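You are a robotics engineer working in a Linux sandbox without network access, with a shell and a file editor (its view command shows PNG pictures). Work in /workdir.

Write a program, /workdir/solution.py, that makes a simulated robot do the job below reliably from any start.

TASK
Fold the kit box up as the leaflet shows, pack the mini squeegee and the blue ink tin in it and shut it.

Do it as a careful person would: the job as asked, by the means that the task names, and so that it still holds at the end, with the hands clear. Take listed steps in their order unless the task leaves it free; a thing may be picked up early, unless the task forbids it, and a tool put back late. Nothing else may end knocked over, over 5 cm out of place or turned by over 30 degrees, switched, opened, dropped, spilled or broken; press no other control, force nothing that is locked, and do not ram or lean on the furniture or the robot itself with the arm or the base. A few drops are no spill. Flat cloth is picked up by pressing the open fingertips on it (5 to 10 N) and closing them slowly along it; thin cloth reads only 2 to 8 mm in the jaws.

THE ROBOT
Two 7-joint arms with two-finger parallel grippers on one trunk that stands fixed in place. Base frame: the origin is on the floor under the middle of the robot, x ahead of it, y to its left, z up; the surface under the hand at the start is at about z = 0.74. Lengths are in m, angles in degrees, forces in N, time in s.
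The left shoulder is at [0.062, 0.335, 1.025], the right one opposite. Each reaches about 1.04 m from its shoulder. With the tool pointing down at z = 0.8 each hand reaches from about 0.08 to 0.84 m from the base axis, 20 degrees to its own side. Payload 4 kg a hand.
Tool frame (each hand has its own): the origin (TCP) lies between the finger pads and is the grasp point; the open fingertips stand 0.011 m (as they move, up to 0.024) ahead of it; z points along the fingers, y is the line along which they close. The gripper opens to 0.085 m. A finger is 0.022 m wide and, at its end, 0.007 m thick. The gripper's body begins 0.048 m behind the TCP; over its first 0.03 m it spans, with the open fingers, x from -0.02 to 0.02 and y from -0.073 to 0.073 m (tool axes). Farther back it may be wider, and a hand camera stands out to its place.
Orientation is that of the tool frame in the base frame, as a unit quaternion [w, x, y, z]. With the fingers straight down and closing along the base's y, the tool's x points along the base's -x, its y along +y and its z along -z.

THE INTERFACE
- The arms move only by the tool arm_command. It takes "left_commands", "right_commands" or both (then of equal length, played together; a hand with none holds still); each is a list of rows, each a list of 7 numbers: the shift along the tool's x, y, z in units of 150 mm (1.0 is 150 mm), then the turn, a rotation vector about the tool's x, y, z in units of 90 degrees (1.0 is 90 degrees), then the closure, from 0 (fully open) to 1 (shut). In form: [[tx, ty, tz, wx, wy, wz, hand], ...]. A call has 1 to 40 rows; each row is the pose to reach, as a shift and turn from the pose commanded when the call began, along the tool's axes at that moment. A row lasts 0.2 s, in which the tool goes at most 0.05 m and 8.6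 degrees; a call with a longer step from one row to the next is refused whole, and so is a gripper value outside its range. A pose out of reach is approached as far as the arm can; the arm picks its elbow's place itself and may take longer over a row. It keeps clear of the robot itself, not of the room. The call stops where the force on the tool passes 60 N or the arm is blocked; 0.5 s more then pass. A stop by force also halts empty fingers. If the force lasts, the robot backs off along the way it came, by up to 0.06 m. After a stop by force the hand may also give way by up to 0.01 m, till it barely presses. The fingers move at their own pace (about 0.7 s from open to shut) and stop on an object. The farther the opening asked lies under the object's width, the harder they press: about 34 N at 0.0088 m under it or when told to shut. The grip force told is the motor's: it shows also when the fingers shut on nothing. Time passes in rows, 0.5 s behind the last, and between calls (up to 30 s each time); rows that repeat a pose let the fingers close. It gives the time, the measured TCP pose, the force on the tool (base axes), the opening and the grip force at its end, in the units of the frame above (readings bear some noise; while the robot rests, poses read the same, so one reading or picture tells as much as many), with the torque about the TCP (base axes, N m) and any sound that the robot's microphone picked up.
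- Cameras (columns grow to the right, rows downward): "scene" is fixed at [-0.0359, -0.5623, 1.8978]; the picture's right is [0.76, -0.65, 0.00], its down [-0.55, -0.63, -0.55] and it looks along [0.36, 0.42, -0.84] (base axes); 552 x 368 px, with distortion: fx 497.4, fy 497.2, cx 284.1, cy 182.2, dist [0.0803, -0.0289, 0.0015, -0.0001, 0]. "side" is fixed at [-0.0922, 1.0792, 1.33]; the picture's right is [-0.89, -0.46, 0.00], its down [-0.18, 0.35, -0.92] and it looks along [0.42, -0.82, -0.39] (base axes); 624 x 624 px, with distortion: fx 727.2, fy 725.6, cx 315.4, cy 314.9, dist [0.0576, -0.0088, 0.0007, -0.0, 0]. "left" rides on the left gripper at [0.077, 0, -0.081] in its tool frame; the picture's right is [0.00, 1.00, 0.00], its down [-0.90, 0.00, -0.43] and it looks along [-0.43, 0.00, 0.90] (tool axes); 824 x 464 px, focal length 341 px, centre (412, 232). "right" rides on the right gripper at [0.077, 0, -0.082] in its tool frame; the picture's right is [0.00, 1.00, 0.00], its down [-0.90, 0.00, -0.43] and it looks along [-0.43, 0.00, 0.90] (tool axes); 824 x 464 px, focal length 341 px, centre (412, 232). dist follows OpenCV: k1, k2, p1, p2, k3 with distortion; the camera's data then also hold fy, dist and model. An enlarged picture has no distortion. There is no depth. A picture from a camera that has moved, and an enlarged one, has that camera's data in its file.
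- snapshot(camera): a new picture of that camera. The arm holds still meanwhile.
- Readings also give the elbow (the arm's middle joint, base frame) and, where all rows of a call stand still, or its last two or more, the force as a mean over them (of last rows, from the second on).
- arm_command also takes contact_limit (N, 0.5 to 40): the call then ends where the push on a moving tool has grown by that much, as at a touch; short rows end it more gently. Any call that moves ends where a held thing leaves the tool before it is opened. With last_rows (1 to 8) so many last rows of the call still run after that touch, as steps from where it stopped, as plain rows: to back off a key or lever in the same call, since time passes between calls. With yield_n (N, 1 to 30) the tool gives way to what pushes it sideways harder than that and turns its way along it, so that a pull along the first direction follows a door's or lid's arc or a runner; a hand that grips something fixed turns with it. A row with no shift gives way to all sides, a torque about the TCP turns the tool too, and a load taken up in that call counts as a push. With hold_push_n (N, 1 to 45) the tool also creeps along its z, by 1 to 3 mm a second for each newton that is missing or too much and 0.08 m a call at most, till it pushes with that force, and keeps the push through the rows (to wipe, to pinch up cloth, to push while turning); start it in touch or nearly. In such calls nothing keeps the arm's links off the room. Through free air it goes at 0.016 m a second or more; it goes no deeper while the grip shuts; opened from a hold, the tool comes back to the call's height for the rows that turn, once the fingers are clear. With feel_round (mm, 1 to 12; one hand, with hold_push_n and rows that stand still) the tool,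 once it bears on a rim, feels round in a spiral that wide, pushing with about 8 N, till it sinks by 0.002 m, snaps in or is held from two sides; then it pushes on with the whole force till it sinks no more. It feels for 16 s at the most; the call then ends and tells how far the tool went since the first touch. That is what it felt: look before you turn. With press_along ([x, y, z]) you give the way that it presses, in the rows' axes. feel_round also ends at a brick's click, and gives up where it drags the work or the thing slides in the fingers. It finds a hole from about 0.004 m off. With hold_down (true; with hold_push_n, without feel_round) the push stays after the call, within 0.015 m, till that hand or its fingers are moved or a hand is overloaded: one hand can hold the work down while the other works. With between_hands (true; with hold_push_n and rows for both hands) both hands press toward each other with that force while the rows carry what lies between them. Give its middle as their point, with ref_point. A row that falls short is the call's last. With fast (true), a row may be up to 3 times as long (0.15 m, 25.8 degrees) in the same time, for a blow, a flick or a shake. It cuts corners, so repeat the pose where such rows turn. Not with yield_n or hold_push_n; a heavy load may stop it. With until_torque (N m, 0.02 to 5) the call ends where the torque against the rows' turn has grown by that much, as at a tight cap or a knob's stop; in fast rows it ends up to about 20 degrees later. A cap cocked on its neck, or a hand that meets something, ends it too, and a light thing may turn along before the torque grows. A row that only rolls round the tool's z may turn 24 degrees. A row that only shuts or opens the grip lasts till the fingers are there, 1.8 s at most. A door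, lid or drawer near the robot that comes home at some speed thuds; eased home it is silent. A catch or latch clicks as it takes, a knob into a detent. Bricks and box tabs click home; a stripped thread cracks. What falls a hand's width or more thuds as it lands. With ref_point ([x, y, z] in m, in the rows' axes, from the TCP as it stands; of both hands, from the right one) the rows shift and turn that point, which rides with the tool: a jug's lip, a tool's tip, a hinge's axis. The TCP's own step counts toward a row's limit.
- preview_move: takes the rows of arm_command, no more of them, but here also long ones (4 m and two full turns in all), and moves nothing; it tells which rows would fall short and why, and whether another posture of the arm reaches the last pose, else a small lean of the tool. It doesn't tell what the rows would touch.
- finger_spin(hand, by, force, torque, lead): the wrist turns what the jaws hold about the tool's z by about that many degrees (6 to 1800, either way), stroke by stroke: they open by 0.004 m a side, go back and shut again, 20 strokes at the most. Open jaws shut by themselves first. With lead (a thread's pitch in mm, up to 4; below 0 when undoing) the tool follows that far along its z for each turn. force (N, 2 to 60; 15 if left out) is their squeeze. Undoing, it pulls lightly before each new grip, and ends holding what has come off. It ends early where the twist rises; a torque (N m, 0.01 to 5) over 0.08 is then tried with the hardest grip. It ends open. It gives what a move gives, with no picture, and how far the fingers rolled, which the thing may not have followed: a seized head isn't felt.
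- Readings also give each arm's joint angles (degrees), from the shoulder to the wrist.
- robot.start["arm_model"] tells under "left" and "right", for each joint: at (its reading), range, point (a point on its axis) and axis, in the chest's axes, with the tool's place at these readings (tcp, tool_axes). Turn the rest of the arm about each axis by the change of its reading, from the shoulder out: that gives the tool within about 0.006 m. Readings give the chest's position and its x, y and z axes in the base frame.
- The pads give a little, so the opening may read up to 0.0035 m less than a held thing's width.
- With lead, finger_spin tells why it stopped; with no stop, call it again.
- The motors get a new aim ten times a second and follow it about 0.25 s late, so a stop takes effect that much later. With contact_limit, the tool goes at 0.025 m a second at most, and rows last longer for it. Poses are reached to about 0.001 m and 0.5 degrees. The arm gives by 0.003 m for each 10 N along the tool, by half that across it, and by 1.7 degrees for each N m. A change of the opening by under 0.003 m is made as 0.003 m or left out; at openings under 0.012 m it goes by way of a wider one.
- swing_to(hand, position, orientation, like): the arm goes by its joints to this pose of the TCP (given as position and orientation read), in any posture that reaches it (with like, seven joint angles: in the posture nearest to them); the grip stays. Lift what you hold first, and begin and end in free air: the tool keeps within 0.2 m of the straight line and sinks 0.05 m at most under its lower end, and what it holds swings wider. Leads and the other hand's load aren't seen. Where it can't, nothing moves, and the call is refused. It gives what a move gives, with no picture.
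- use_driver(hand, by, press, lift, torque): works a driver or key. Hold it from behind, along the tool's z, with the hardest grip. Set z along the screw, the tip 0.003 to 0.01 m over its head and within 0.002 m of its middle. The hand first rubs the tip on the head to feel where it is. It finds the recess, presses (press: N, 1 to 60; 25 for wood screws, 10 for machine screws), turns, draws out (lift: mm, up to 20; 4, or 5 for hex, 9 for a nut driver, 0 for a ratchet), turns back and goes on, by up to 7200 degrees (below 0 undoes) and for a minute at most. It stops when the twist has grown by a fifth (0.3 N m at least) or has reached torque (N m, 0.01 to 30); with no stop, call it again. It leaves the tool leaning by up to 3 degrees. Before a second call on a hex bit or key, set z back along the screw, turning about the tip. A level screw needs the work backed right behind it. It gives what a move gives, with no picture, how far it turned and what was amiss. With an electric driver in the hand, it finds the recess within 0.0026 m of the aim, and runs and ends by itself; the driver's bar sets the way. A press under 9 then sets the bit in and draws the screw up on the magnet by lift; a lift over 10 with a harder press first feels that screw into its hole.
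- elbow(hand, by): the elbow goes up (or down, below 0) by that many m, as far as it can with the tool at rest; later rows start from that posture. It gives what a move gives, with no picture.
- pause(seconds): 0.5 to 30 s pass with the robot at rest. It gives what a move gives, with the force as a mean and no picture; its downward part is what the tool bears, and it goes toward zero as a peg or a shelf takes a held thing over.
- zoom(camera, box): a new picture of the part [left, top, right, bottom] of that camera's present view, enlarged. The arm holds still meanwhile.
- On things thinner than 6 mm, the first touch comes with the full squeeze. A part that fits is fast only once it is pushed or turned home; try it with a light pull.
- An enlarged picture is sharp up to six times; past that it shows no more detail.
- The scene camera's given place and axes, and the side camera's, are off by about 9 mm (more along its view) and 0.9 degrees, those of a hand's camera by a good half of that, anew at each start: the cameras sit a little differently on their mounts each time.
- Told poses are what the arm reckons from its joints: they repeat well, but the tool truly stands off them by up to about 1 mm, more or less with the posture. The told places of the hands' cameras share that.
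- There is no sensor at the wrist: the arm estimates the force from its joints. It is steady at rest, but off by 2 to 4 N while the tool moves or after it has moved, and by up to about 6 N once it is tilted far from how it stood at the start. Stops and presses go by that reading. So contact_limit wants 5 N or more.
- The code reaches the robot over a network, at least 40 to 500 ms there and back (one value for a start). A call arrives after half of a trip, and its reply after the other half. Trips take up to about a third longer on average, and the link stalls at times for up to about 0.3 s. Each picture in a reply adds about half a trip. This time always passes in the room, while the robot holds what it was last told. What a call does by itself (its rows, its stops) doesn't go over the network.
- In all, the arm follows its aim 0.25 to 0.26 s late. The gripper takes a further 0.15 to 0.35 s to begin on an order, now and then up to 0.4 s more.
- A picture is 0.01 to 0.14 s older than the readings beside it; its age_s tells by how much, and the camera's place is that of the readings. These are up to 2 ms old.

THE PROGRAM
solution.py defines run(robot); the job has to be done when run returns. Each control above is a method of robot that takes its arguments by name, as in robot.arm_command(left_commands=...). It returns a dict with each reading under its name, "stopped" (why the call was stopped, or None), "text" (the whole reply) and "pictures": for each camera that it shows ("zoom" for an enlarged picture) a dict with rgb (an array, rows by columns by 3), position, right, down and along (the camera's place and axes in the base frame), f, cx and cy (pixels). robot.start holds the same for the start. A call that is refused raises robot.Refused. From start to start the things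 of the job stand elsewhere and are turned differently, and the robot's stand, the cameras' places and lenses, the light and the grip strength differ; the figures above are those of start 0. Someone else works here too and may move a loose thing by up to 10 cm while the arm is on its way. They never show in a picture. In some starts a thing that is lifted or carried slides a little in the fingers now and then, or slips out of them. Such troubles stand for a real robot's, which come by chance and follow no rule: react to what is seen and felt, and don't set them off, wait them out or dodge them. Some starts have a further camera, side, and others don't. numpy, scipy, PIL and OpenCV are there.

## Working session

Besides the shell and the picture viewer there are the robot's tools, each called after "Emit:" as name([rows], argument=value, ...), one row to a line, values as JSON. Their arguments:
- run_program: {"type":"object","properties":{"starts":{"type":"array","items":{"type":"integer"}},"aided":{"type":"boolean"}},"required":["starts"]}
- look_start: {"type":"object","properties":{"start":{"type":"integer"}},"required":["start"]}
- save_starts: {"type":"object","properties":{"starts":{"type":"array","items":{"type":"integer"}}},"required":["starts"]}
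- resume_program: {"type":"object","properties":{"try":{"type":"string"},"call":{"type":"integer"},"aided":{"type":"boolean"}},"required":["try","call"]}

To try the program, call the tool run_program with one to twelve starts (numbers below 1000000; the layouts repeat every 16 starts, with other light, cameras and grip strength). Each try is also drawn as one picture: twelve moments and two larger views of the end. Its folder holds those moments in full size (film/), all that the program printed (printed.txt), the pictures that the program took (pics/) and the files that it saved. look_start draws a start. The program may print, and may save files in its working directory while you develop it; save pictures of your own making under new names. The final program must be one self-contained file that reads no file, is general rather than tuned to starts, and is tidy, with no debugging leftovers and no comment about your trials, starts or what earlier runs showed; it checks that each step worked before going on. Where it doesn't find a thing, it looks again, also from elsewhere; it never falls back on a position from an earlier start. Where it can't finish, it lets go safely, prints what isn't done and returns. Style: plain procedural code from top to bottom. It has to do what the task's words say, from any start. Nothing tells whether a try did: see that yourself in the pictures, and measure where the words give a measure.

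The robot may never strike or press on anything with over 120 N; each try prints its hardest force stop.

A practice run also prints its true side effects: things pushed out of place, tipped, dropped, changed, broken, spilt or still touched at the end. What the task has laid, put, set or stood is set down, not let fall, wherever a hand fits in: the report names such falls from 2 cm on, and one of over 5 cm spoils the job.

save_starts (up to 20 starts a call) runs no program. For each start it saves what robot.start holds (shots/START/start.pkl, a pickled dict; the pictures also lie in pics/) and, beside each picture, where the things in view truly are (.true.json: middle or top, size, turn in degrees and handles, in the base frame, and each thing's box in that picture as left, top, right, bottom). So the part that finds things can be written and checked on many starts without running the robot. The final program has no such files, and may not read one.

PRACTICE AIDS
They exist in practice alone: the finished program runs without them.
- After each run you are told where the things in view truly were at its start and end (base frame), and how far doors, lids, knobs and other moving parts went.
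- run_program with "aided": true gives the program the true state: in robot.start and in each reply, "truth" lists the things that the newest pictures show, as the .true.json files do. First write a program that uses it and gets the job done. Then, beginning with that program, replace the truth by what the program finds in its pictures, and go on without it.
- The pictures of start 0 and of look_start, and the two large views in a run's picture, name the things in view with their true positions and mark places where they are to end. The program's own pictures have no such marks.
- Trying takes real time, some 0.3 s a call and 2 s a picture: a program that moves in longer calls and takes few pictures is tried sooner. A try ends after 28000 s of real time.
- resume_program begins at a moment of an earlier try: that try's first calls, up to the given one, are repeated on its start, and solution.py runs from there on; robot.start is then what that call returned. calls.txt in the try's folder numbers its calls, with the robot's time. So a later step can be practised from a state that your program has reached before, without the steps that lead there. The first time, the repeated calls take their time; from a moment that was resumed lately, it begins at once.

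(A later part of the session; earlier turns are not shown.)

```bash
cd /workdir && cut -c1-100 runs/060_start1/log.txt
```

```text
287 t=675 lifted     back=0 lid=24 flap=70 w-=100 e++=88 w=85.6/1N [-1.7 13.3  1. ] clicks 2 box [-2
287 t=675 -0.4881247982236232 6.0 [  0.  251.9  56.3]
289 t=676 (18, 4)    back=1 lid=23 flap=58 w-=100 e++=88 w=85.6/0N [-0.6  6.9  0.3] clicks 2 box [-2
289 t=676 [ -0.  250.3  52.3]
291 t=678 (32, 3)    back=2 lid=21 flap=45 w-=100 e++=88 w=85.1/0N [-1.4  5.5 -0.2] clicks 2 box [-2
291 t=678 [  0.2 250.4  52.2]
293 t=680 (46, 4)    back=6 lid=16 flap=45 w-=100 e++=88 w=85.1/1N [ 0.4  1.3 -3.7] clicks 2 box [-2
293 t=680 [ -0.3 246.1  52.1]
295 t=681 (60, 7)    back=7 lid=15 flap=45 w-=100 e++=88 w=85.1/0N [-0.   0.1 -3.4] clicks 2 box [-2
295 t=681 [ -0.4 242.9  51.5]
297 t=683 (5, 24)    back=10 lid=17 flap=45 w-=100 e++=88 w=85.1/1N [ 0.2  1.5 -4. ] clicks 2 box [-
299 t=684 (12, 25)   back=14 lid=21 flap=45 w-=100 e++=88 w=85.1/1N [-0.1  2.6 -4.4] clicks 2 box [-
301 t=687 (30, 26)   back=32 lid=22 flap=45 w-=100 e++=88 w=85.1/1N [-0.1  1.4 -4. ] clicks 2 box [-
303 t=689 (45, 28)   back=49 lid=21 flap=45 w-=100 e++=88 w=85.1/0N [ 0.2  3.1 -4.9] clicks 2 box [-
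305 t=691 (60, 30)   lid=20 flap=46 w-=100 e++=88 w=85.1/1N [ 0.7  2.4 -3.5] clicks 2 box [-2.   0.9
307 t=693 (70, 32)   lid=19 flap=46 w-=100 e++=89 w=85.1/1N [ 0.2  2.1 -3. ] clicks 2 box [-2.   0.9
309 t=695 (80, 35)   back=90 lid=20 flap=46 w-=100 e++=90 w=85.1/0N [ 1.2  1.6 -1.7] clicks 2 box [-
311 t=697 (90, 38)   back=90 lid=38 flap=46 w-=100 e++=90 w=85.1/0N [-0.6  1.5 -1.3] clicks 2 box [-
313 t=699 (90, 48)   lid=48 flap=46 w-=100 e++=90 w=85.1/1N [-1.2  1.  -1.5] clicks 2 box [-2.   0.9
315 t=700 (90, 57)   lid=58 flap=46 w-=100 e++=90 w=85.1/0N [-0.9  1.2 -1.5] clicks 2 box [-2.   0.9
315 t=700 END clicks 2
```

```bash
cd /workdir && wc -l src/*.py && cat src/p1_model.py src/p2_move.py
```

```text
   96 src/dev.py
  133 src/p1_model.py
  190 src/p2_move.py
  238 src/p3_see.py
  265 src/p4_place.py
  263 src/p5_fold.py
  162 src/p6_shut.py
 1347 total
"""Fold the kit box, pack the mini squeegee and the blue ink tin, and shut the lid.

Lengths are in mm, angles in degrees, forces in N. Most moves are given in the box's frame:
u across the box and away from the robot, v from the front wall toward the lid, w up from the
table. The frame is mirrored where the lid lies to the right, so the same moves serve both ways.
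"""
import re
from types import SimpleNamespace

import cv2
import numpy as np
from scipy.ndimage import map_coordinates
from scipy.optimize import least_squares
from scipy.spatial.transform import Rotation

TABLE = 740.0
HANDS = ('left', 'right')
SQUEEGEE, TIN = 'mini squeegee', 'blue ink tin'
ITEMS = {SQUEEGEE: (90, 42, 16), TIN: (52, 52, 17)}
UP = np.array([0.0, 0.0, 1.0])
S = SimpleNamespace()


class GiveUp(Exception):
    pass


def cos(angle):
    return np.cos(np.radians(angle))


def sin(angle):
    return np.sin(np.radians(angle))


def unit(vector):
    vector = np.asarray(vector, float)
    return vector / np.maximum(np.linalg.norm(vector, axis=-1, keepdims=True), 1e-9)


def heading(azimuth):
    return np.array([cos(azimuth), sin(azimuth)])


def turn(axis, angle):
    return Rotation.from_rotvec(unit(axis) * np.radians(angle)).as_matrix()


# ---------------------------------------------------------------- the box

def band(half, v0, v1):
    return [(-half, v0), (half, v0), (half, v1), (-half, v1)]


def box_panels():
    """Each panel of the flat blank: its parent, a point of its crease, its way out, its outline."""
    tabs = [(80.3, -192.8), (63, -192.8), (63, -195.8), (31, -195.8), (31, -192.8)]
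    panels = {
        'base': (None, (0, 0), (1, 0), band(86.4, -71.6, 71.6)),
        'front': ('base', (0, -71.6), (0, -1), band(86.5, -71.6, -129.9)),
        'top': ('front', (0, -129.9), (0, -1), band(85.5, -129.9, -136.6)),
        'inner': ('top', (0, -136.6), (0, -1),
                  [(-85, -136.6), (85, -136.6)] + tabs + [(-u, v) for u, v in tabs[::-1]]),
        'back': ('base', (0, 71.6), (0, 1), band(85.8, 71.6, 129.6)),
        'lid': ('back', (0, 129.6), (0, 1), band(82, 129.6, 262.6)),
        'flap': ('lid', (0, 262.6), (0, 1), [(-77.3, 262.6), (77.3, 262.6), (65, 312), (-65, 312)]),
    }
    side = [(86.4, -68.3), (144.3, -68.3), (144.3, 68.3), (86.4, 68.3)]
    ear = [(89, 68.3), (142.6, 68.3), (142.6, 108), (132.5, 127.8), (89, 127.8)]
    wing = [(82, 134.5), (91, 137), (102, 144.5), (113, 156.5), (122.5, 171.5), (131.6, 191), (131.6, 236.5), (82, 255.8)]
    for s in (-1, 1):
        panels['side', s] = ('base', (s * 86.4, 0), (s, 0), [(s * u, v) for u, v in side])
        panels['wing', s] = ('lid', (s * 82, 0), (s, 0), [(s * u, v) for u, v in wing])
        for t in (-1, 1):
            panels['ear', s, t] = (('side', s), (0, t * 68.3), (0, t), [(s * u, t * v) for u, v in ear])
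    return panels


PANELS = box_panels()


def outline_samples():
    """Points along all panel edges in the middle of the card: panel numbers, points, directions."""
    owners, points, ways = [], [], []
    for number, (_, _, _, outline) in enumerate(PANELS.values()):
        corners = np.array([(u, v, 1.5) for u, v in outline])
        for a, b in zip(corners, np.roll(corners, -1, 0)):
            count = int(np.linalg.norm(b - a) / 6)
            for k in range(count):
                owners.append(number)
                points.append(a + (b - a) * (k + 0.5) / count)
                ways.append(unit(b - a))
    return np.array(owners), np.array(points), np.array(ways)


OWNERS, SAMPLES, WAYS = outline_samples()


def box_axes(box):
    return turn(UP, box['yaw']) @ np.diag([1, box['mirror'], 1])


def panel_places(box):
    """For each panel, the turn and shift from the flat blank to the base frame."""
    places = {None: (box_axes(box), np.array([box['x'], box['y'], TABLE]))}
    for name, (parent, crease, out, _) in PANELS.items():
        axes, origin = places[parent]
        if box.get(name):
            fold, pivot = turn([out[1], -out[0], 0], box[name]), np.array([*crease, 1.5])
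            axes, origin = axes @ fold, axes @ (pivot - fold @ pivot) + origin
        places[name] = (axes, origin)
    return [places[name] for name in PANELS]


def placed(box, owners, points):
    axes, origins = map(np.array, zip(*panel_places(box)))
    return np.einsum('nij,nj->ni', axes[owners], points) + origins[owners]


def panel_faces(box):
    """Both faces of every panel as polygons in the base frame."""
    return [np.array([(u, v, w) for u, v in panel[3]]) @ axes.T + origin
            for panel, (axes, origin) in zip(PANELS.values(), panel_places(box)) for w in (0, 1.5, 3)]


def to_base(point):
    return box_axes(S.box) @ point + [S.box['x'], S.box['y'], TABLE]


def to_box(point):
    return box_axes(S.box).T @ (point - np.array([S.box['x'], S.box['y'], TABLE]))


# ---------------------------------------------------------------- moving
# A pose is (TCP position, tool axes, opening).

def note(reply):
    S.reply = reply
    S.clicks += sum(line.count('click') for line in reply['text'].splitlines() if 'heard' in line)


def tool(hand):
    w, x, y, z = S.reply[hand + '_orientation']
    return 1000 * np.array(S.reply[hand + '_position']), Rotation.from_quat([x, y, z, w]).as_matrix()


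def opening(hand):
    return 1000 * S.reply[hand + '_gripper_width']


def force(hand):
    return box_axes(S.box).T @ S.reply[hand + '_contact_force']


def other(hand):
    return 'left' if hand == 'right' else 'right'


def tip_length(width):
    """How far the fingertips stand ahead of the TCP at this opening."""
    return np.sqrt(57 ** 2 - (width / 2 - 5) ** 2) - 33.3


def aim(azimuth, lean_u=0, lean_v=0):
    """Tool axes: the camera toward azimuth (from u toward v), the wrist leaning toward u and v."""
    z = box_axes(S.box) @ -unit([sin(lean_u) / cos(lean_u), sin(lean_v) / cos(lean_v), 1])
    y = unit(np.cross(z, box_axes(S.box) @ [cos(azimuth), sin(azimuth), 0]))
    return np.c_[np.cross(y, z), y, z]


def tip_offset(axes, width, finger, depth=0, back=0):
    side = np.sign(axes[:, 1] @ box_axes(S.box) @ [*finger, 0])
    return axes @ [0, side * (width / 2 + depth), tip_length(width) - back]


def pose(point, axes, width=0, finger=(0, 0), depth=0, back=0):
    """The pose that puts a fingertip on a point of the box's frame.

    finger picks the finger on that side (the middle between both if left out); the point lies
    depth behind its pad's face and back up the finger.
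    """
    return to_base(point) - tip_offset(axes, width, finger, depth, back), axes, width


def fingertip(hand, width=0, finger=(0, 0)):
    position, axes = tool(hand)
    return to_box(position + tip_offset(axes, width, finger))


def upright(x, y, height, azimuth=180, width=85):
    """Fingers straight down, their tips this high over a point of the table."""
    return np.array([x, y, TABLE + height + tip_length(width)]), turn(UP, azimuth) @ np.diag([1, -1, -1]), width


def settle(hand):
    S.aim[hand] = (*tool(hand), S.aim[hand][2])


def shifted(hand, rise=0, width=None):
    position, axes, present = S.aim[hand]
    return position + rise * UP, axes, present if width is None else width


def small_steps(start, way, step, twist):
    path = []
    for (p0, axes0, _), (p1, axes1, width) in zip([start] + way, way):
        spin = Rotation.from_matrix(axes0.T @ axes1).as_rotvec()
        count = int(np.ceil(max(np.linalg.norm(p1 - p0) / step, np.degrees(np.linalg.norm(spin)) / twist, 1)))
        path += [(p0 + (p1 - p0) * k, axes0 @ Rotation.from_rotvec(spin * k).as_matrix(), width)
                 for k in np.arange(1, count + 1) / count]
    return path


def row(start, goal):
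    shift = start[1].T @ (goal[0] - start[0]) / 150
    spin = Rotation.from_matrix(start[1].T @ goal[1]).as_rotvec() / (np.pi / 2)
    return [float(value) for value in (*shift, *spin, np.clip(1 - goal[2] / 85, 0, 1))]


def move(ways, step=40, twist=8, **options):
    """Take each hand through its list of poses. True if a touch or a lost item stopped it.

    A call also ends early where a row falls short or card slips off the fingers; the rest follows.
    """
    for _ in range(16):
        paths = {hand: small_steps(S.aim[hand], way, step, twist) for hand, way in ways.items()}
        count = min(40, max(len(path) for path in paths.values()))
        parts = {hand: (path + path[-1:] * count)[:count] for hand, path in paths.items()}
        note(S.robot.arm_command(**options, **{
            hand + '_commands': [row(S.aim[hand], goal) for goal in part] for hand, part in parts.items()}))
        stop = S.reply['stopped']
        early = re.search(r'(?:stopped in|out of reach.*?) rows? (\d+)', S.reply['text'])
        done = int(early[1]) if early else count
        for hand, part in parts.items():
            S.aim[hand] = part[done - 1]
            if stop or early or 'hold_push_n' in options:
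                settle(hand)
        if stop and 'left the tool' in stop:
            if S.load:
                return True
            done -= 1
        elif stop and 'contact_limit' in options and 'blocked' not in stop:
            return True
        elif stop:
            raise GiveUp(stop)
        if all(len(path) <= done for path in paths.values()):
            return False
        ways = {hand: path[done:] or path[-1:] for hand, path in paths.items()}
    raise GiveUp('a pose stays out of reach')


def touch(hand, goal, limit=6, step=3):
    return move({hand: [goal]}, step, contact_limit=limit)


def wait(seconds):
    note(S.robot.pause(seconds=seconds))


def shoulder(hand):
    return np.array([60.0, 335.0 if hand == 'left' else -335.0])


def bearing(hand, point):
    x, y = point[:2] - shoulder(hand)
    return np.degrees(np.arctan2(y, x))


def reaching(hand, point):
    """The lean that keeps the wrist within the arm's reach when the fingers are at this point."""
    x, y = point[:2] - shoulder(hand)
    return turn([-y, x, 0], (np.clip(np.hypot(x, y), 280, 670) - np.hypot(x, y)) / 5.5)


def lean_and_roll(hand, goal, wrist=0):
    """Split a pose's axes into a lean and an azimuth, taken within half a turn of that wrist angle."""
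    position, axes, _ = goal
    lean = unit(np.cross(-UP, axes[:, 2])) * np.arccos(np.clip(-axes[2, 2], -1, 1))
    x = Rotation.from_rotvec(-lean).apply(axes[:, 0])
    lowest = bearing(hand, position) + (-wrist if hand == 'left' else wrist) - 180
    return lean, (np.degrees(np.arctan2(x[1], x[0])) - lowest) % 360 + lowest


def way_over(hand, goal, height):
    """Up to the height, across while the wrist turns, and down to the goal."""
    start = S.aim[hand]
    a, b = [np.r_[end[0][:2], max(end[0][2], TABLE + height + 24)] for end in (start, goal)]
    lean0, roll0 = lean_and_roll(hand, start, S.reply[hand + '_joint angles'][6])
    lean1, roll1 = lean_and_roll(hand, goal)
    turning = abs(roll1 - roll0) + np.degrees(np.linalg.norm(lean1 - lean0))
    count = int(np.ceil(max(np.linalg.norm(b - a) / 40, turning / 8, 3)))
    across = [(a + (b - a) * k, Rotation.from_rotvec(lean0 + (lean1 - lean0) * k).as_matrix()
               @ upright(0, 0, 0, roll0 + (roll1 - roll0) * k)[1], goal[2]) for k in np.arange(1, count + 1) / count]
    return [(a, start[1], start[2])] + across + [goal]


def travel(goals, height=130):
    """Go through free air in stages, raising an elbow that has strayed out toward the room's walls."""
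    for hand in goals:
        if hand in S.pressing:
            S.pressing.remove(hand)
            move({hand: [shifted(hand, 30)]})
        if np.linalg.norm(tool(hand)[0] - S.aim[hand][0]) > 2.5:
            settle(hand)
    ways = {hand: way_over(hand, goal, height) for hand, goal in goals.items()}
    for first in range(0, max(len(way) for way in ways.values()), 14):
        move({hand: way[first:first + 14] or way[-1:] for hand, way in ways.items()})
        for hand in goals:
            if abs(S.reply[hand + '_elbow'][1]) > 0.45:
                note(S.robot.elbow(hand=hand, by=0.3))


def press_down(hand, push):
    """Bear down where the hand touches, and keep the push while the other hand works."""
    down = [float(value) for value in -S.aim[hand][1].T @ UP]
    move({hand: [S.aim[hand]] * 5}, hold_push_n=push, hold_down=True, press_along=down)
    S.pressing.add(hand)


def stand_by(hand):
    travel({hand: upright(480, 1.3 * shoulder(hand)[1], 220, 90 if hand == 'left' else -90)})
```

```bash
cd /workdir && cat src/p6_shut.py && cat tmp/e9.py && cat build.py exp2.py
```

```text
# ---------------------------------------------------------------- packing and shutting

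def lies_well(name):
    """Whether an item lies inside the box, clear of where the wings and the flap come down."""
    item = S.items[name]
    u, v, _ = to_box(np.r_[item[:2], TABLE])
    slant = item[2] - S.box['yaw']
    half_u, half_v = (26, 26) if name == TIN else (45 * abs(cos(slant)) + 21 * abs(sin(slant)),
                                                   45 * abs(sin(slant)) + 21 * abs(cos(slant)))
    return abs(u) + half_u < 74 and (5 if name == SQUEEGEE else -56) < v - half_v and v + half_v < 60


def look_into_box():
    travel({'right': over_front() if S.front == 'right' else over_back()})
    locate('right')


def pack(name, v, azimuth):
    for _ in range(5):
        pick_up(name, 75)
        set_down = put_down(name, to_base([0, v, 0])[:2], S.box['yaw'] + azimuth, 3, 75)
        look_into_box()
        if set_down and lies_well(name):
            return
    raise GiveUp(f'the {name} does not come to lie in the box')


def pack_items():
    stand_by('left')
    look_into_box()
    pack(SQUEEGEE, 31, 0)
    pack(TIN, -24, 90)


def lid_point(back, lid, distance, behind=1.5):
    """A point of the lid, with the back wall and the lid bent by these angles."""
    slope = back + lid
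    return np.array([0, 71.6 + 58 * cos(back) + distance * cos(slope) + behind * sin(slope),
                     1.5 + 58 * sin(back) + distance * sin(slope) - behind * cos(slope)])


def lid_pose(point, lean=4, width=85, depth=0, back=0):
    return pose(point, aim(0, 0, lean), width, (0, 1), depth, back)


def lift_lid():
    """Drag the lid's end up by friction, then lay the finger under it."""
    hand = S.rear
    travel({hand: lid_pose((0, 312, 24))}, 200 if S.box.get('lid') else 130)
    move({hand: [lid_pose((0, 262.6 + 50 * cos(a), 50 * sin(a) - 15)) for a in range(45, 86, 10)]
          + [lid_pose((0, 266, 30)), lid_pose((0, 266, 8))]}, 7)
    touch(hand, lid_pose((0, 266, -10)), 14, 2)
    floor = fingertip(hand, 85, (0, 1))[2] - 0.3
    move({hand: [lid_pose((0, 266, floor)), lid_pose((0, 256, floor))]}, 4)
    edge = fingertip(hand, 85, (0, 1))[1] - 264.1
    lag = np.clip((8.1 + edge) * 9 / max(force(hand)[1], 1), 6, 11)
    move({hand: [lid_pose((0, 129.6 + edge + (134.5 - lag) * cos(a), floor + 134.5 * sin(a))) for a in range(0, 25, 3)]}, 8)
    move({hand: [lid_pose(lid_point(back, lid, distance), lean, back=up) for back, lid, distance, lean, up in
                 ((1, 25, 128, 18, 2), (2, 26, 128, 32, 3), (4, 27, 128, 46, 6), (5, 27, 129, 58, 10))]}, 6, 6)
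    move({hand: [lid_pose(lid_point(back, 27, distance), 60) for back, distance in ((7, 118), (12, 110))]}, 6, 6)
    S.box.update({'back': 18, 'lid': 27})


def swing_lid():
    """One finger pushes the lid over while the other passes the flap and tucks it in."""
    hand, width = S.rear, 62

    def tuck(back, lid, flap):
        slope = back + lid + flap
        point = lid_point(back, lid, 133, 0) + [0, 28 * cos(slope) + 1.5 * sin(slope), 28 * sin(slope) - 1.5 * cos(slope)]
        lean = 180 - back - lid - np.degrees(np.arcsin((28 * sin(flap) - 1.5 * cos(flap) + 1.5) / width))
        return pose(point, aim(0, 0, lean), width, (0, -1))

    backs = np.linspace(S.box['back'], 90, 9)
    lids = np.maximum(np.interp(backs, [25, 45, 90], [27, 31, 57]), min(S.box['lid'], 57))
    move({hand: [lid_pose(lid_point(back, lid, 109), 60) for back, lid in zip(backs, lids)]}, 8)
    move({hand: [lid_pose(lid_point(90, 57, 93), 50, narrower) for narrower in (85, 80, 74, 68, width, width)]}, 8)
    move({hand: [lid_pose(lid_point(90, 57, 93), 16, width)]})
    for stage in (((90, 57, 55), (88, 59, 70), (86, 61, 85)), ((84, 63, 100), (84, 63, 118)),
                  ((85, 69, 120), (86, 76, 120), (86, 80, 118))):
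        move({hand: [tuck(*angles) for angles in stage]}, 5, 4)
    hinge = lid_point(88, 78, 0)
    distance = (fingertip(hand, width, (0, 1)) - hinge) @ (lid_point(88, 78, 1) - hinge)
    move({hand: [lid_pose(lid_point(88, 78, distance), lean, width + wider)
                 for lean, wider in ((-7, 5), (0, 10), (25, 10))]}, 5, 5)
    move({hand: [lid_pose(lid_point(90, lid, distance - 6.5), 20, width + 10, 6.5) for lid in (78, 82, 86, 89, 91.5)]}, 3)
    wait(12)
    move({hand: [shifted(hand, 10)]}, 3)
    move({hand: [shifted(hand, 190)]}, 20)


def inspect_lid():
    """From the side, with both hands off the box, find how the back wall, lid and flap stand."""
    travel({S.rear: pose((-130, 20, 230), aim(180, -10), 85)}, 250)
    travel({S.front: pose((0, -260, 130), aim(-90), 85)})
    wait(5)
    view = look(S.rear)
    kind = np.where(kinds(view) > 0, 1, -1.0 * (view['light'] > 42))
    stances = [{'back': 90, 'lid': 90, 'flap': 88}] + [
        {'back': back, 'lid': lid, 'flap': flap}
        for back in range(0, 91, 10) for lid in range(0, 81, 10) for flap in (-20, 20, 60)]
    S.box.update(max(stances, key=lambda stance: kind[silhouette(view, {**S.box, **stance}) > 0].sum()))
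    locate(S.rear)


def shut_lid():
    travel({S.front: over_front(), S.rear: over_back()})
    for _ in range(4):
        hold(S.front, (58, -68, 60), aim(0, 0, -72), 0, 35, (0, -1), 6.5)
        if S.box.get('back', 0) + S.box.get('lid', 0) < 30:
            lift_lid()
        else:
            travel({S.rear: lid_pose(lid_point(S.box['back'], S.box['lid'], 109) + [0, 110, 0], 60)}, 250)
        swing_lid()
        inspect_lid()
        if S.box['back'] + S.box['lid'] > 174:
            return
    raise GiveUp('the lid does not stay shut')


def clear_hands():
    """Set down what is still held, let go of the card and take both hands up and away."""
    if S.load:
        touch('right', shifted('right', TABLE + 18 - S.aim['right'][0][2]), 6, 4)
        move({'right': [shifted('right', 0, ITEMS[S.load][1] + 12)]})
    for hand in HANDS:
        if hand not in S.pressing and opening(hand) < 20:
            move({hand: [shifted(hand, 0, 25)]})
        stand_by(hand)


def prepare():
    survey()
    S.front, S.rear = ('right', 'left') if S.box['mirror'] > 0 else ('left', 'right')
    goal = work_place()
    make_room(slide_way(goal))
    slide_blank(goal)


STEPS = (('finding the things and making room', prepare), ('raising the sides', raise_sides),
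         ('folding the ears in', fold_ears), ('locking the front wall', fold_front),
         ('raising the wings', raise_wings), ('raising the flap', raise_flap),
         ('packing the squeegee and the tin', pack_items), ('shutting the lid', shut_lid))


def run(robot):
    S.robot, S.reply, S.clicks, S.load, S.edge = robot, robot.start, 0, None, 0
    S.aim = {hand: (*tool(hand), 85) for hand in HANDS}
    S.mounts = {hand: np.zeros(6) for hand in HANDS}
    S.pressing, S.card, S.items = set(), {}, {}
    for number, (_, step) in enumerate(STEPS):
        try:
            step()
        except (GiveUp, robot.Refused) as trouble:
            print(f'Stopped: {trouble}. Not done:', '; '.join(what for what, _ in STEPS[number:]) + '.')
            break
    else:
        print('The box is folded, packed and shut.')
    try:
        clear_hands()
    except (GiveUp, robot.Refused) as trouble:
        print(f'The hands could not be taken fully away: {trouble}.')
_WATCH=('back','lid','flap',('wing',-1),('ear',1,1)); _FOCUS=(0,100,70,150)
def go():
    S.pressing = {S.front}; S.load = None; hand = S.rear
    S.box.update(x=438.0, y=3.9, yaw=1.0); S.box.update({'back': 0, 'lid': 0})
    touch(hand, lid_pose((0, 266, -10)), 14, 2)
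    floor = fingertip(hand, 85, (0, 1))[2] - 0.3
    move({hand: [lid_pose((0, 266, floor)), lid_pose((0, 256, floor))]}, 4)
    edge = fingertip(hand, 85, (0, 1))[1] - 264.1
    lag = np.clip((8.1 + edge) * 9 / max(force(hand)[1], 1), 6, 11)
    move({hand: [lid_pose((0, 129.6 + edge + (134.5 - lag) * cos(a), floor + 134.5 * sin(a))) for a in range(0, 25, 3)]}, 8)
    end = fingertip(hand, 85, (0, 1)) * [0, 1, 1] + 2 * UP
    peek('lifted', hand, hand); log(edge, lag, end)
    for lean, push in ((18, 4), (32, 3), (46, 4), (60, 7)):
        move({hand: [lid_pose(end - push * np.array([0, cos(24), sin(24)]), lean, back=2)]}, 6, 6); peek(str((lean, push)), hand, hand); log(fingertip(hand, 85, (0, 1)))
    for back, lid, d in ((5, 24, 118), (12, 25, 110), (30,26,109),(45,28,109),(60,30,109),(70,32,109),(80,35,109),(90,38,109),(90,48,109),(90,57,109)):
        move({hand: [lid_pose(lid_point(back, lid, d), 60)]}, 8); peek(str((back, lid)), 'side' if back > 20 else hand, hand)
"""build.py [final | LAST | RUN START FIRST LAST]"""
import sys,glob,pickle,zlib,base64
code=''.join(open(f).read() for f in sorted(glob.glob('src/p[0-9]_*.py')))
a=sys.argv[1:]
if a!=['final']:
    first,last,state,call=0,99,'',0
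    if len(a)==1: last=int(a[0])
    if len(a)==4:
        first,last=int(a[2]),int(a[3]); d='runs/%03d_start%s'%(int(a[0]),a[1])
        call,st=pickle.load(open(f'{d}/state{first}.pkl','rb')); state=base64.b64encode(zlib.compress(pickle.dumps(st),9)).decode(); print('resume',d[5:],'call',call)
    code+=open('src/dev.py').read()+f'FIRST, LAST, CALL0 = {first}, {last}, {call}\nSTATE = "{state}"\n'
open('solution.py','w').write(code); compile(code,'solution.py','exec')
import os
if os.environ.get('X'): open('solution.py','a').write(open(os.environ['X']).read())
"""exp2.py RUN START CALL FILE [final box keys]: experiment go() from the state at that call"""
import sys,glob,pickle,zlib,base64,os
run,start,call,f=sys.argv[1:5]; call=int(call); d='runs/%03d_start%s'%(int(run),start)
sts=[pickle.load(open(g,'rb')) for g in sorted(glob.glob(d+'/state*.pkl'))]; st=[s for c,s in sts if c<=call][-1]
L=[x for x in pickle.load(open(d+'/looks.pkl','rb')) if x[0]>call]
if L: st['box'],st['mounts'],st['card']=pickle.loads(L[0][2])
st.pop('aim')
import json
cams={}
for c in ('scene','side'):
    if os.path.exists(f'{d}/pics/000_{c}.json'): j=json.load(open(f'{d}/pics/000_{c}.json')); cams[c]={k:j[k] for k in ('position','right','down','along','f','cx','cy')}
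code=''.join(open(g).read() for g in sorted(glob.glob('src/p[0-9]_*.py')))+open('src/dev.py').read()
code+=f'FIRST, LAST, CALL0, STATE = 0, 99, {call}, "{base64.b64encode(zlib.compress(pickle.dumps(st),9)).decode()}"\n_CAMS={cams}\n'+'''
_FOCUS=(0,-65,35,110); _WATCH=('front','top','inner'); _CAM='side'
def peek(tag, cam=None, hand=None):
    c = cam or _CAM
    if c in HANDS: p = S.robot.snapshot(camera=c)['pictures'][c]
    else:
        k = _CAMS[c]; d = np.c_[k['right'], k['down'], k['along']].T @ (to_base(np.array(_FOCUS[:3], float)) / 1000 - k['position'])
        x, y, h = k['cx'] + k['f'] * d[0] / d[2], k['cy'] + k['f'] * d[1] / d[2], k['f'] * _FOCUS[3] / 1000 / d[2]
        p = S.robot.zoom(camera=c, box=[int(max(0, x - h)), int(max(0, y - .8 * h)), int(x + h), int(y + .8 * h)])['pictures']['zoom']
    h = hand or S.front; b = _T.get('kit box') or _T.get('kit box inside')
    log('%-10s' % tag, *['%s=%.0f' % (_short(n), _T[_true_name(n)]['now']) for n in _WATCH if 'now' in _T.get(_true_name(n), {})], 'w=%.1f/%.0fN' % (opening(h), S.reply[h + '_gripper_force']), force(h), 'clicks', S.clicks,
        '' if b is None else 'box %s %s' % (to_box(1000 * np.array(b['centre'])), b.get('yaw')))
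'''+open(f).read()+'''
def _go():
    vars(S).update(pickle.loads(zlib.decompress(base64.b64decode(STATE)))); S.room = S.room.astype(float); S.clearance = S.clearance.astype(float)
    for h in HANDS: S.aim[h] = (*tool(h), 0 if opening(h) < 3 else min(85, opening(h)))
    go()
STEPS = (('experiment', _go),)
def clear_hands(): pass
'''
open('solution.py','w').write(code); compile(code,'s','exec'); print(d[5:],call)
```

```bash
cd /workdir && cat src/p3_see.py src/dev.py
```

```text
# ---------------------------------------------------------------- seeing

MAP_X, MAP_Y = np.arange(120.0, 860, 4), np.arange(-600.0, 700, 4)
MAP = np.dstack(np.meshgrid(MAP_X, MAP_Y, indexing='ij'))
FINGER_SHAPE = np.array([(100, 265), (190, 265), (275, 350), (412, 400), (412, 464), (150, 464), (100, 360)])


def look(hand):
    """A hand camera's view. Its warmth, log(red / blue), is high on card and low on the table."""
    picture = S.robot.snapshot(camera=hand)['pictures'][hand]
    red, green, blue = cv2.split(cv2.GaussianBlur(picture['rgb'].astype(np.float32), (0, 0), 1) + 4)
    return dict(hand=hand, warmth=np.log(red / blue), redness=np.log(red / green),
                light=np.maximum(red, blue), position=1000 * np.array(picture['position']),
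                axes=np.c_[picture['right'], picture['down'], picture['along']],
                f=picture['f'], centre=np.array([picture['cx'], picture['cy']]) - 0.5)


def project(view, points, mounts=None):
    """Pixels and depths of points. A mount is a camera's shift and turn from its told place."""
    mount = (mounts or S.mounts)[view['hand']]
    local = ((points - view['position']) @ view['axes'] - mount[:3]) \
        @ Rotation.from_rotvec(np.radians(mount[3:])).as_matrix()
    depth = np.maximum(local[..., 2], 1)
    return view['centre'] + view['f'] * local[..., :2] / depth[..., None], depth


def read(image, pixels, outside=np.nan, order=1):
    return map_coordinates(image, [pixels[..., 1], pixels[..., 0]], order=order, cval=outside)


def top_view(view, image, grid, height=0, outside=np.nan):
    """The image's values on a level grid of points."""
    points = np.dstack([grid, np.full(grid.shape[:2], TABLE + height)])
    return read(image, project(view, points)[0], outside)


def learn_card(view):
    """The card's colour in this camera, found by its contrast with the table."""
    middle = MAP[40:140, 60:300]
    warmth, redness = top_view(view, view['warmth'], middle), top_view(view, view['redness'], middle)
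    card = abs(warmth - np.nanpercentile(warmth, 25) - 0.8) < 0.2
    if card.sum() < 300:
        return False
    S.card[view['hand']] = dict(warmth=np.median(warmth[card]), redness=np.median(redness[card]))
    return True


def tint(view, kind):
    return view[kind] - S.card[view['hand']][kind]


def kinds(view):
    """1 where the picture shows card, -1 where it shows the table, 0 elsewhere."""
    warmth = tint(view, 'warmth')
    return ((abs(warmth - 0.13) < 0.3) * 1.0 - (warmth < -0.57)) * (view['light'] > 42)


def silhouette(view, box, mounts=None):
    mask = np.zeros(view['warmth'].shape, np.uint8)
    for face in panel_faces(box):
        corners = np.clip(project(view, face, mounts)[0], -1e5, 1e5)
        cv2.fillPoly(mask, [np.round(8 * corners).astype(np.int32)], 1, shift=3)
    return mask


def silhouette_points(view, box, mounts=None):
    """The model's outer edge in a view: panels, points of the blank, pixels, normals and depths."""
    mask = silhouette(view, box, mounts)
    (pixels, depth), (ahead, _), (above, _) = [
        project(view, placed(box, OWNERS, SAMPLES + step), mounts) for step in (0, WAYS, 1.5 * UP)]
    index = np.tile(np.arange(len(pixels)), 2)
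    across = unit(ahead - pixels)[:, ::-1] * [1, -1]
    normal = np.vstack([across, -across])
    face = np.sign(((above - pixels)[index] * normal).sum(1, keepdims=True))
    edge = pixels[index] + face * (above - pixels)[index]
    bare = np.all([read(mask, edge + k * normal, 1, 0) == 0 for k in (2.5, 4, 6, 9)], 0) & (depth[index] > 40)
    index = index[bare]
    return OWNERS[index], SAMPLES[index] + 1.5 * face[bare] * UP, edge[bare], normal[bare], depth[index]


def agreement(views, box, mounts=None):
    """How many points of the model's outer edge the views bear out, and how many they deny."""
    good = bad = 0
    for view in views:
        _, _, edge, normal, _ = silhouette_points(view, box, mounts)
        inside, outside = read(kinds(view), np.array([edge - 4 * normal, edge + 4 * normal]), 0, 0)
        good += ((inside > 0) & (outside < 0)).sum()
        bad += ((inside < 0) | (outside > 0)).sum()
    return good, bad


def edge_matches(view, box, mounts, reach):
    """Pair points of the model's outer edge with the nearest step from card to table."""
    owners, points, edge, normal, depth = silhouette_points(view, box, mounts)
    steps = np.arange(-reach - 4, reach + 5)
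    line = edge[:, None] + steps[:, None] * normal[:, None]
    level, kind = read(tint(view, 'warmth'), line) + 0.38, read(kinds(view), line, 0, 0)
    before, after = level[:, 4:-5], level[:, 5:-4]
    found = (before > 0) & (after <= 0) & (kind[:, :-9] > 0) & (kind[:, 9:] < 0)
    offset = np.where(found, steps[4:-5] + before / np.maximum(before - after, 1e-6), np.inf)
    offset = offset[np.arange(len(offset)), abs(offset).argmin(1)]
    hit = np.isfinite(offset)
    target = edge[hit] + offset[hit, None] * normal[hit]
    return view, owners[hit], points[hit], target, normal[hit] / np.hypot(0.5, 170 / depth[hit, None])


def fit_box(views, box, calibrate=False):
    """Fit the box's place and its bent creases, and if asked the cameras' mounts, to the views."""
    names = ['x', 'y', 'yaw'] + [name for name in PANELS if box.get(name)]
    prior = np.r_[[box[name] for name in names], np.zeros(12 * calibrate)]
    spread = np.r_[20, 20, 5, [3] * (len(names) - 3), np.tile([3, 3, 4, 0.3, 0.3, 0.3], 2 * calibrate)]

    def unpack(x):
        return {**box, **dict(zip(names, x))}, dict(zip(HANDS, x[-12:].reshape(2, 6))) if calibrate else S.mounts

    def costs(x, matches, scale):
        model, mounts = unpack(x)
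        miss = np.concatenate([((project(view, placed(model, owners, points), mounts)[0] - target) * weight).sum(1)
                               for view, owners, points, target, weight in matches])
        return np.r_[np.sign(miss) * scale * np.sqrt(np.log1p((miss / scale) ** 2)), (x - prior) / spread]

    x = prior
    for reach, scale in ((28, 10), (16, 5), (10, 3), (6, 1.5), (5, 1.5)):
        matches = [edge_matches(view, *unpack(x), reach) for view in views]
        x = least_squares(costs, x, args=(matches, scale), x_scale=spread, max_nfev=12).x
    return unpack(x)


def search_box(views, box, span, yaws):
    """The place, within span of the box's, where its panels best cover the card in the views."""
    images = [cv2.GaussianBlur(np.where(kinds(view) < 0, -3, kinds(view)), (0, 0), 3) for view in views]
    middles = np.array([np.r_[np.mean(panel[3], 0), 1.5] for panel in PANELS.values()])
    inner = (SAMPLES + 10 * unit(middles[OWNERS] - SAMPLES))[::5]
    steps = np.arange(-span, span + 1, 12.0)
    shifts = np.array([(x, y, 0) for x in steps for y in steps])
    best = (-np.inf, box)
    for yaw in yaws:
        points = placed({**box, 'yaw': yaw}, OWNERS[::5], inner) + shifts[:, None]
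        score = sum(read(image, project(view, points)[0], 0, 0).sum(1) for view, image in zip(views, images))
        if score.max() > best[0]:
            x, y, _ = shifts[score.argmax()]
            best = (score.max(), {**box, 'x': box['x'] + x, 'y': box['y'] + y, 'yaw': yaw})
    return best[1]


def convincing(views, box, mounts=None):
    good, bad = agreement(views, box, mounts)
    return good >= 25 and good > 2.5 * bad


def bend_seen(view, box, name, expected):
    """The angle of a crease that suits the view best; the expected one where it can't tell."""
    kind = kinds(view)

    def merit(angle):
        return kind[silhouette(view, {**box, name: angle}) > 0].sum() - 8 * abs(angle - expected)
    return max(range(expected + 20, -50, -4), key=merit)


def locate(hand, expected=None):
    """Look at the box and update its place and the creases in expected, which were just worked."""
    expected = expected or {}
    for _ in range(3):
        view = look(hand)
        start = {**S.box, **expected}
        for search in (False, True):
            box = search_box([view], start, 120, start['yaw'] + np.arange(-30, 31, 5)) if search else start
            for _ in range(2 if expected else 1):
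                for name, angle in expected.items():
                    box = {**box, name: bend_seen(view, box, name, angle)}
                box = fit_box([view], box)[0]
            if convincing([view], box):
                S.box = box
                return view
        move({hand: [shifted(hand, 70, 85)]})
    raise GiveUp('the box is not to be seen where it was')


def sight(name, views, around, span, floor=0):
    """An item's place (x, y, direction of its length) near a point, if a view shows it whole."""
    length, width, height = ITEMS[name]
    step = 1.0 if span < 200 else 2.0
    steps = np.arange(-span, span, step)
    grid = np.dstack(np.meshgrid(steps + around[0], steps + around[1], indexing='ij'))
    best = (24, None)
    for view in views:
        if name == TIN:
            colour = tint(view, 'warmth') < -1.05
        else:
            colour = (tint(view, 'warmth') > 0.05) & (tint(view, 'redness') > 0.14)
        mask = top_view(view, 1.0 * colour * (view['light'] > 30), grid, floor + height / 2, 0) > 0.5
        mask = cv2.morphologyEx(np.uint8(mask & (grid[..., 0] > S.edge)), cv2.MORPH_CLOSE, np.ones((3, 3)))
        for contour in cv2.findContours(mask, cv2.RETR_EXTERNAL, cv2.CHAIN_APPROX_SIMPLE)[0]:
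            (column, line), (a, b), angle = cv2.minAreaRect(contour)
            misfit = abs(step * max(a, b) - length) + abs(step * min(a, b) - width)
            if name == SQUEEGEE:
                misfit += 30 * max(0, 0.8 - cv2.contourArea(contour) / max(a * b, 1))
            if misfit < best[0]:
                best = (misfit, np.r_[grid[0, 0] + step * np.array([line, column]), (90 * (a > b) - angle) % 180])
    return best[1]


def footprint(box, height=0):
    """The map's cells under those panels of the box that reach above this height."""
    mask = np.zeros(MAP.shape[:2], np.uint8)
    for face in panel_faces(box):
        if face[:, 2].max() > TABLE + height:
            cv2.fillPoly(mask, [np.round((face[:, 1::-1] - MAP[0, 0, ::-1]) / 4).astype(np.int32)], 1)
    return mask > 0


def patches(cells, size):
    """Those of the cells that fill squares of this size."""
    return cv2.morphologyEx(np.uint8(cells), cv2.MORPH_OPEN, np.ones((size, size))) > 0


def distance_from(cells):
    return 4 * np.minimum(cv2.distanceTransform(np.uint8(~cells), cv2.DIST_L2, 5), 250)


def at_cell(image, points):
    """A map's value at a point, or its least value at several."""
    return read(image, (np.atleast_2d(points)[:, 1::-1] - MAP[0, 0, ::-1]) / 4, 0).min()


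def map_table(views):
    """Where the bare table shows, and what has been seen at all, past the open fingers."""
    bare, seen = np.zeros((2, *MAP.shape[:2]), bool)
    for view in views:
        fingers = np.zeros(view['warmth'].shape, np.uint8)
        for side in (-1, 1):
            cv2.fillPoly(fingers, [np.int32(FINGER_SHAPE * [side, 1] + [view['centre'][0], 0])], 1)
        warmth = top_view(view, np.where(fingers, np.nan, tint(view, 'warmth')), MAP)
        bare |= warmth < -0.55
        seen |= np.isfinite(warmth)
    return bare, seen




# ================================================================ development only
import pickle, zlib, base64, sys, traceback
np.set_printoptions(suppress=True, precision=1, linewidth=220)
_LOG = open('log.txt', 'w'); _CALLS = open('moves.txt', 'w'); _T = {}; _SEEN = {}; _N = [0]; _V = []
def log(*a): print('%3d t=%.0f' % (_N[0], S.reply['t']), *a, file=_LOG, flush=True)
class _Robot:
    def __init__(s, r): s.r = r; s.start = r.start; s.Refused = r.Refused
    def __getattr__(s, name):
        def call(**kw):
            r = getattr(s.r, name)(**kw); _N[0] += 1
            if r.get('truth') is not None and name in ('snapshot', 'zoom'):
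                x = r['truth']; _T.clear(); _T.update({y['name']: y for y in (x['things'] if isinstance(x, dict) else x)})
                _V.append((_N[0], kw['camera']))
            if name == 'elbow': print(_N[0], r['t'], 'elbow', kw['hand'], '[0]', np.round(r[kw['hand'] + '_joint angles']).astype(int), file=_CALLS, flush=True)
            if name == 'arm_command':
                f = sys._getframe(1); who = []
                while f and len(who) < 6: who.append('%s:%d' % (f.f_code.co_name, f.f_lineno)); f = f.f_back
                who = ' '.join(w for w in who if w.split(':')[0] not in ('move', 'run', '_run', '<module>', 'go', 'prepare', '_run_code'))[:44]
                ex = [l.replace('out of reach, approached as far as the arm can','OOR')[:150] for l in r['text'].split('\n') if l and not l.startswith(('t:', 'left_', 'right_', 'chest', 'left joints allow', 'right joints allow', 'stops so far')) and 'by as much as was asked' not in l and 'left the tool' not in l]
                if ex: log('>>', who, ex)
                for h in HANDS:
                    if h + '_commands' in kw:
                        p = 1000 * np.array(r[h + '_position']); ok = hasattr(S, 'box')
                        print(_N[0], r['t'], who, h, to_box(p) if ok else p, box_axes(S.box).T @ r[h + '_contact_force'] if ok else '', round(1000 * r[h + '_gripper_width'], 1), np.round(r[h + '_joint angles']).astype(int), (r['stopped'] or '')[-0:50], file=_CALLS, flush=True)
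            return r
        return call
def _true_name(n):
    lr = lambda s: 'left' if s * S.box['mirror'] < 0 else 'right'
    if isinstance(n, str): return 'kit box ' + dict(front='front wall', top='wall top', inner='inner wall', back='back wall', lid='lid', flap='lid flap', base='')[n]
    return 'kit box ' + {'side': '%s side' % lr(n[1]), 'wing': '%s lid wing' % lr(n[1]), 'ear': '%s %s ear' % (lr(n[1]), 'back' if n[-1] > 0 else 'front')}[n[0]]
def _short(n): return n if isinstance(n, str) else n[0][0] + ''.join('+' if k > 0 else '-' for k in n[1:])
def compare(tag):
    out = []
    piv = {'': (0, 0), ' left side': (-86.4, 0), ' right side': (86.4, 0), ' front wall': (0, -71.6), ' back wall': (0, 71.6)}
    if abs(_T.get('kit box back wall', {}).get('now', 9)) < 2:
        piv[' lid'] = (0, 129.6)
        if abs(_T.get('kit box lid', {}).get('now', 9)) < 2: piv.update({' lid flap': (0, 262.6), ' left lid wing': (-82, 196.3), ' right lid wing': (82, 196.3)})
    A = [(np.array(_T['kit box' + n]['pivot' if n else 'centre'][:2]) * 1000, q) for n, q in piv.items() if 'kit box' + n in _T]
    if len(A) >= 3:
        Q = np.array([q for _, q in A], float); A = np.array([a for a, _ in A]); a = A - A.mean(0); q = Q - Q.mean(0)
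        yaw = np.degrees(np.arctan2((q[:, 0] * a[:, 1] - q[:, 1] * a[:, 0]).sum(), (q * a).sum())); c = A.mean(0) - turn(UP, yaw)[:2, :2] @ Q.mean(0)
        out.append('err %.1f %.1f %.1f' % (S.box['x'] - c[0], S.box['y'] - c[1], (S.box['yaw'] - yaw + 90) % 180 - 90))
    for n in PANELS:
        t = _T.get(_true_name(n), {}).get('now'); e = S.box.get(n, 0); old = _SEEN.get(n, (0, 0))
        if abs(e - old[0]) > 2.5 or t is not None and abs(t - old[1]) > 2.5:
            out.append('%s=%.0f/%s' % (_short(n), e, '?' if t is None else '%.0f' % t)); _SEEN[n] = (e, old[1] if t is None else t)
    log(tag, '(%.1f %.1f %.1f)' % (S.box['x'], S.box['y'], S.box['yaw']), *out)
def _state(): return {k: (np.uint8(np.clip(v, 0, 255)) if k in ('room', 'clearance') else v) for k, v in vars(S).items() if k not in ('robot', 'reply')}
_locate, _sight, _survey, _look, _run = locate, sight, survey, look, run
_PICS = []; _EXP = [None]
def look(hand):
    v = _look(hand); _PICS.append((_N[0], hand, pickle.dumps((getattr(S, 'box', None), S.mounts, S.card)), dict(_T), _EXP[0]))
    pickle.dump(_PICS, open('looks.pkl', 'wb')); return v
def locate(hand, expected=None):
    _EXP[0] = expected; v = _locate(hand, expected); _EXP[0] = None; compare('%-12s %s' % (sys._getframe(1).f_code.co_name, '%d/%d' % agreement([v], S.box))); return v
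def sight(name, views, around, span, floor=0):
    r = _sight(name, views, around, span, floor); t = _T.get(name)
    log('sight', name[-3:], sys._getframe(1).f_code.co_name, r, '' if t is None or r is None else 'err %s z=%.0f tilt=%s' % (np.r_[r[:2] - 1000 * np.array(t['centre'][:2]), (name != TIN) * ((r[2] - t['yaw'] + 90) % 180 - 90)], 1000 * t['centre'][2] - 740, t.get('tilt')))
    return r
def survey():
    _survey(); compare('survey'); log('edge', S.edge, 'work', work_place()['x'], 'mirror', S.box['mirror'], S.mounts)
    cv2.imwrite('map.png', np.hstack([np.uint8(np.clip(m * 2, 0, 255))[::-1, ::-1] for m in (S.room, S.clearance)]))
def _wrap(k, step):
    def go():
        if k < FIRST or k > LAST: return
        if k == FIRST and STATE:
            vars(S).update(pickle.loads(zlib.decompress(base64.b64decode(STATE)))); S.room = S.room.astype(float); S.clearance = S.clearance.astype(float)
        pickle.dump((_N[0], _state()), open('state%d.pkl' % k, 'wb')); log('STEP', k, step.__name__)
        step()
        pickle.dump((_N[0], _state()), open('state%d.pkl' % (k + 1), 'wb'))
    return go
STEPS = tuple((w, _wrap(k, s)) for k, (w, s) in enumerate(STEPS))
def run(robot):
    _N[0] = CALL0
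    try: _run(_Robot(robot))
    except Exception: traceback.print_exc(file=sys.stdout); raise
    log('END clicks', S.clicks)
def film(names, shots):
    """pictures after each move made inside the named functions"""
    global move
    inner = move
    def move(*a, **k):
        r = inner(*a, **k); f = sys._getframe(1); who = f.f_code.co_name
        if who in names:
            for c in shots:
                c = getattr(S, c, c)
                if c in HANDS: p = S.robot.snapshot(camera=c)['pictures'][c]
                else:
                    cam = S.robot.start['pictures'].get(c) or _CAMS[c]; d = np.c_[cam['right'], cam['down'], cam['along']].T @ (to_base(np.array(_FOCUS[:3], float)) / 1000 - cam['position'])
                    x, y, h = cam['cx'] + cam['f'] * d[0] / d[2], cam['cy'] + cam['f'] * d[1] / d[2], cam['f'] * _FOCUS[3] / 1000 / d[2]
                    p = S.robot.zoom(camera=c, box=[int(max(0, x - h)), int(max(0, y - .8 * h)), int(x + h), int(y + .8 * h)])['pictures']['zoom']
                cv2.imwrite('f_%s_%03d_%s%d.png' % (c, _N[0], who, f.f_lineno), p['rgb'][..., ::-1])
            log(who, f.f_lineno, *['%s=%.0f' % (_short(n), _T[_true_name(n)]['now']) for n in PANELS if 'now' in _T.get(_true_name(n), {}) and n in _WATCH])
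        return r
```

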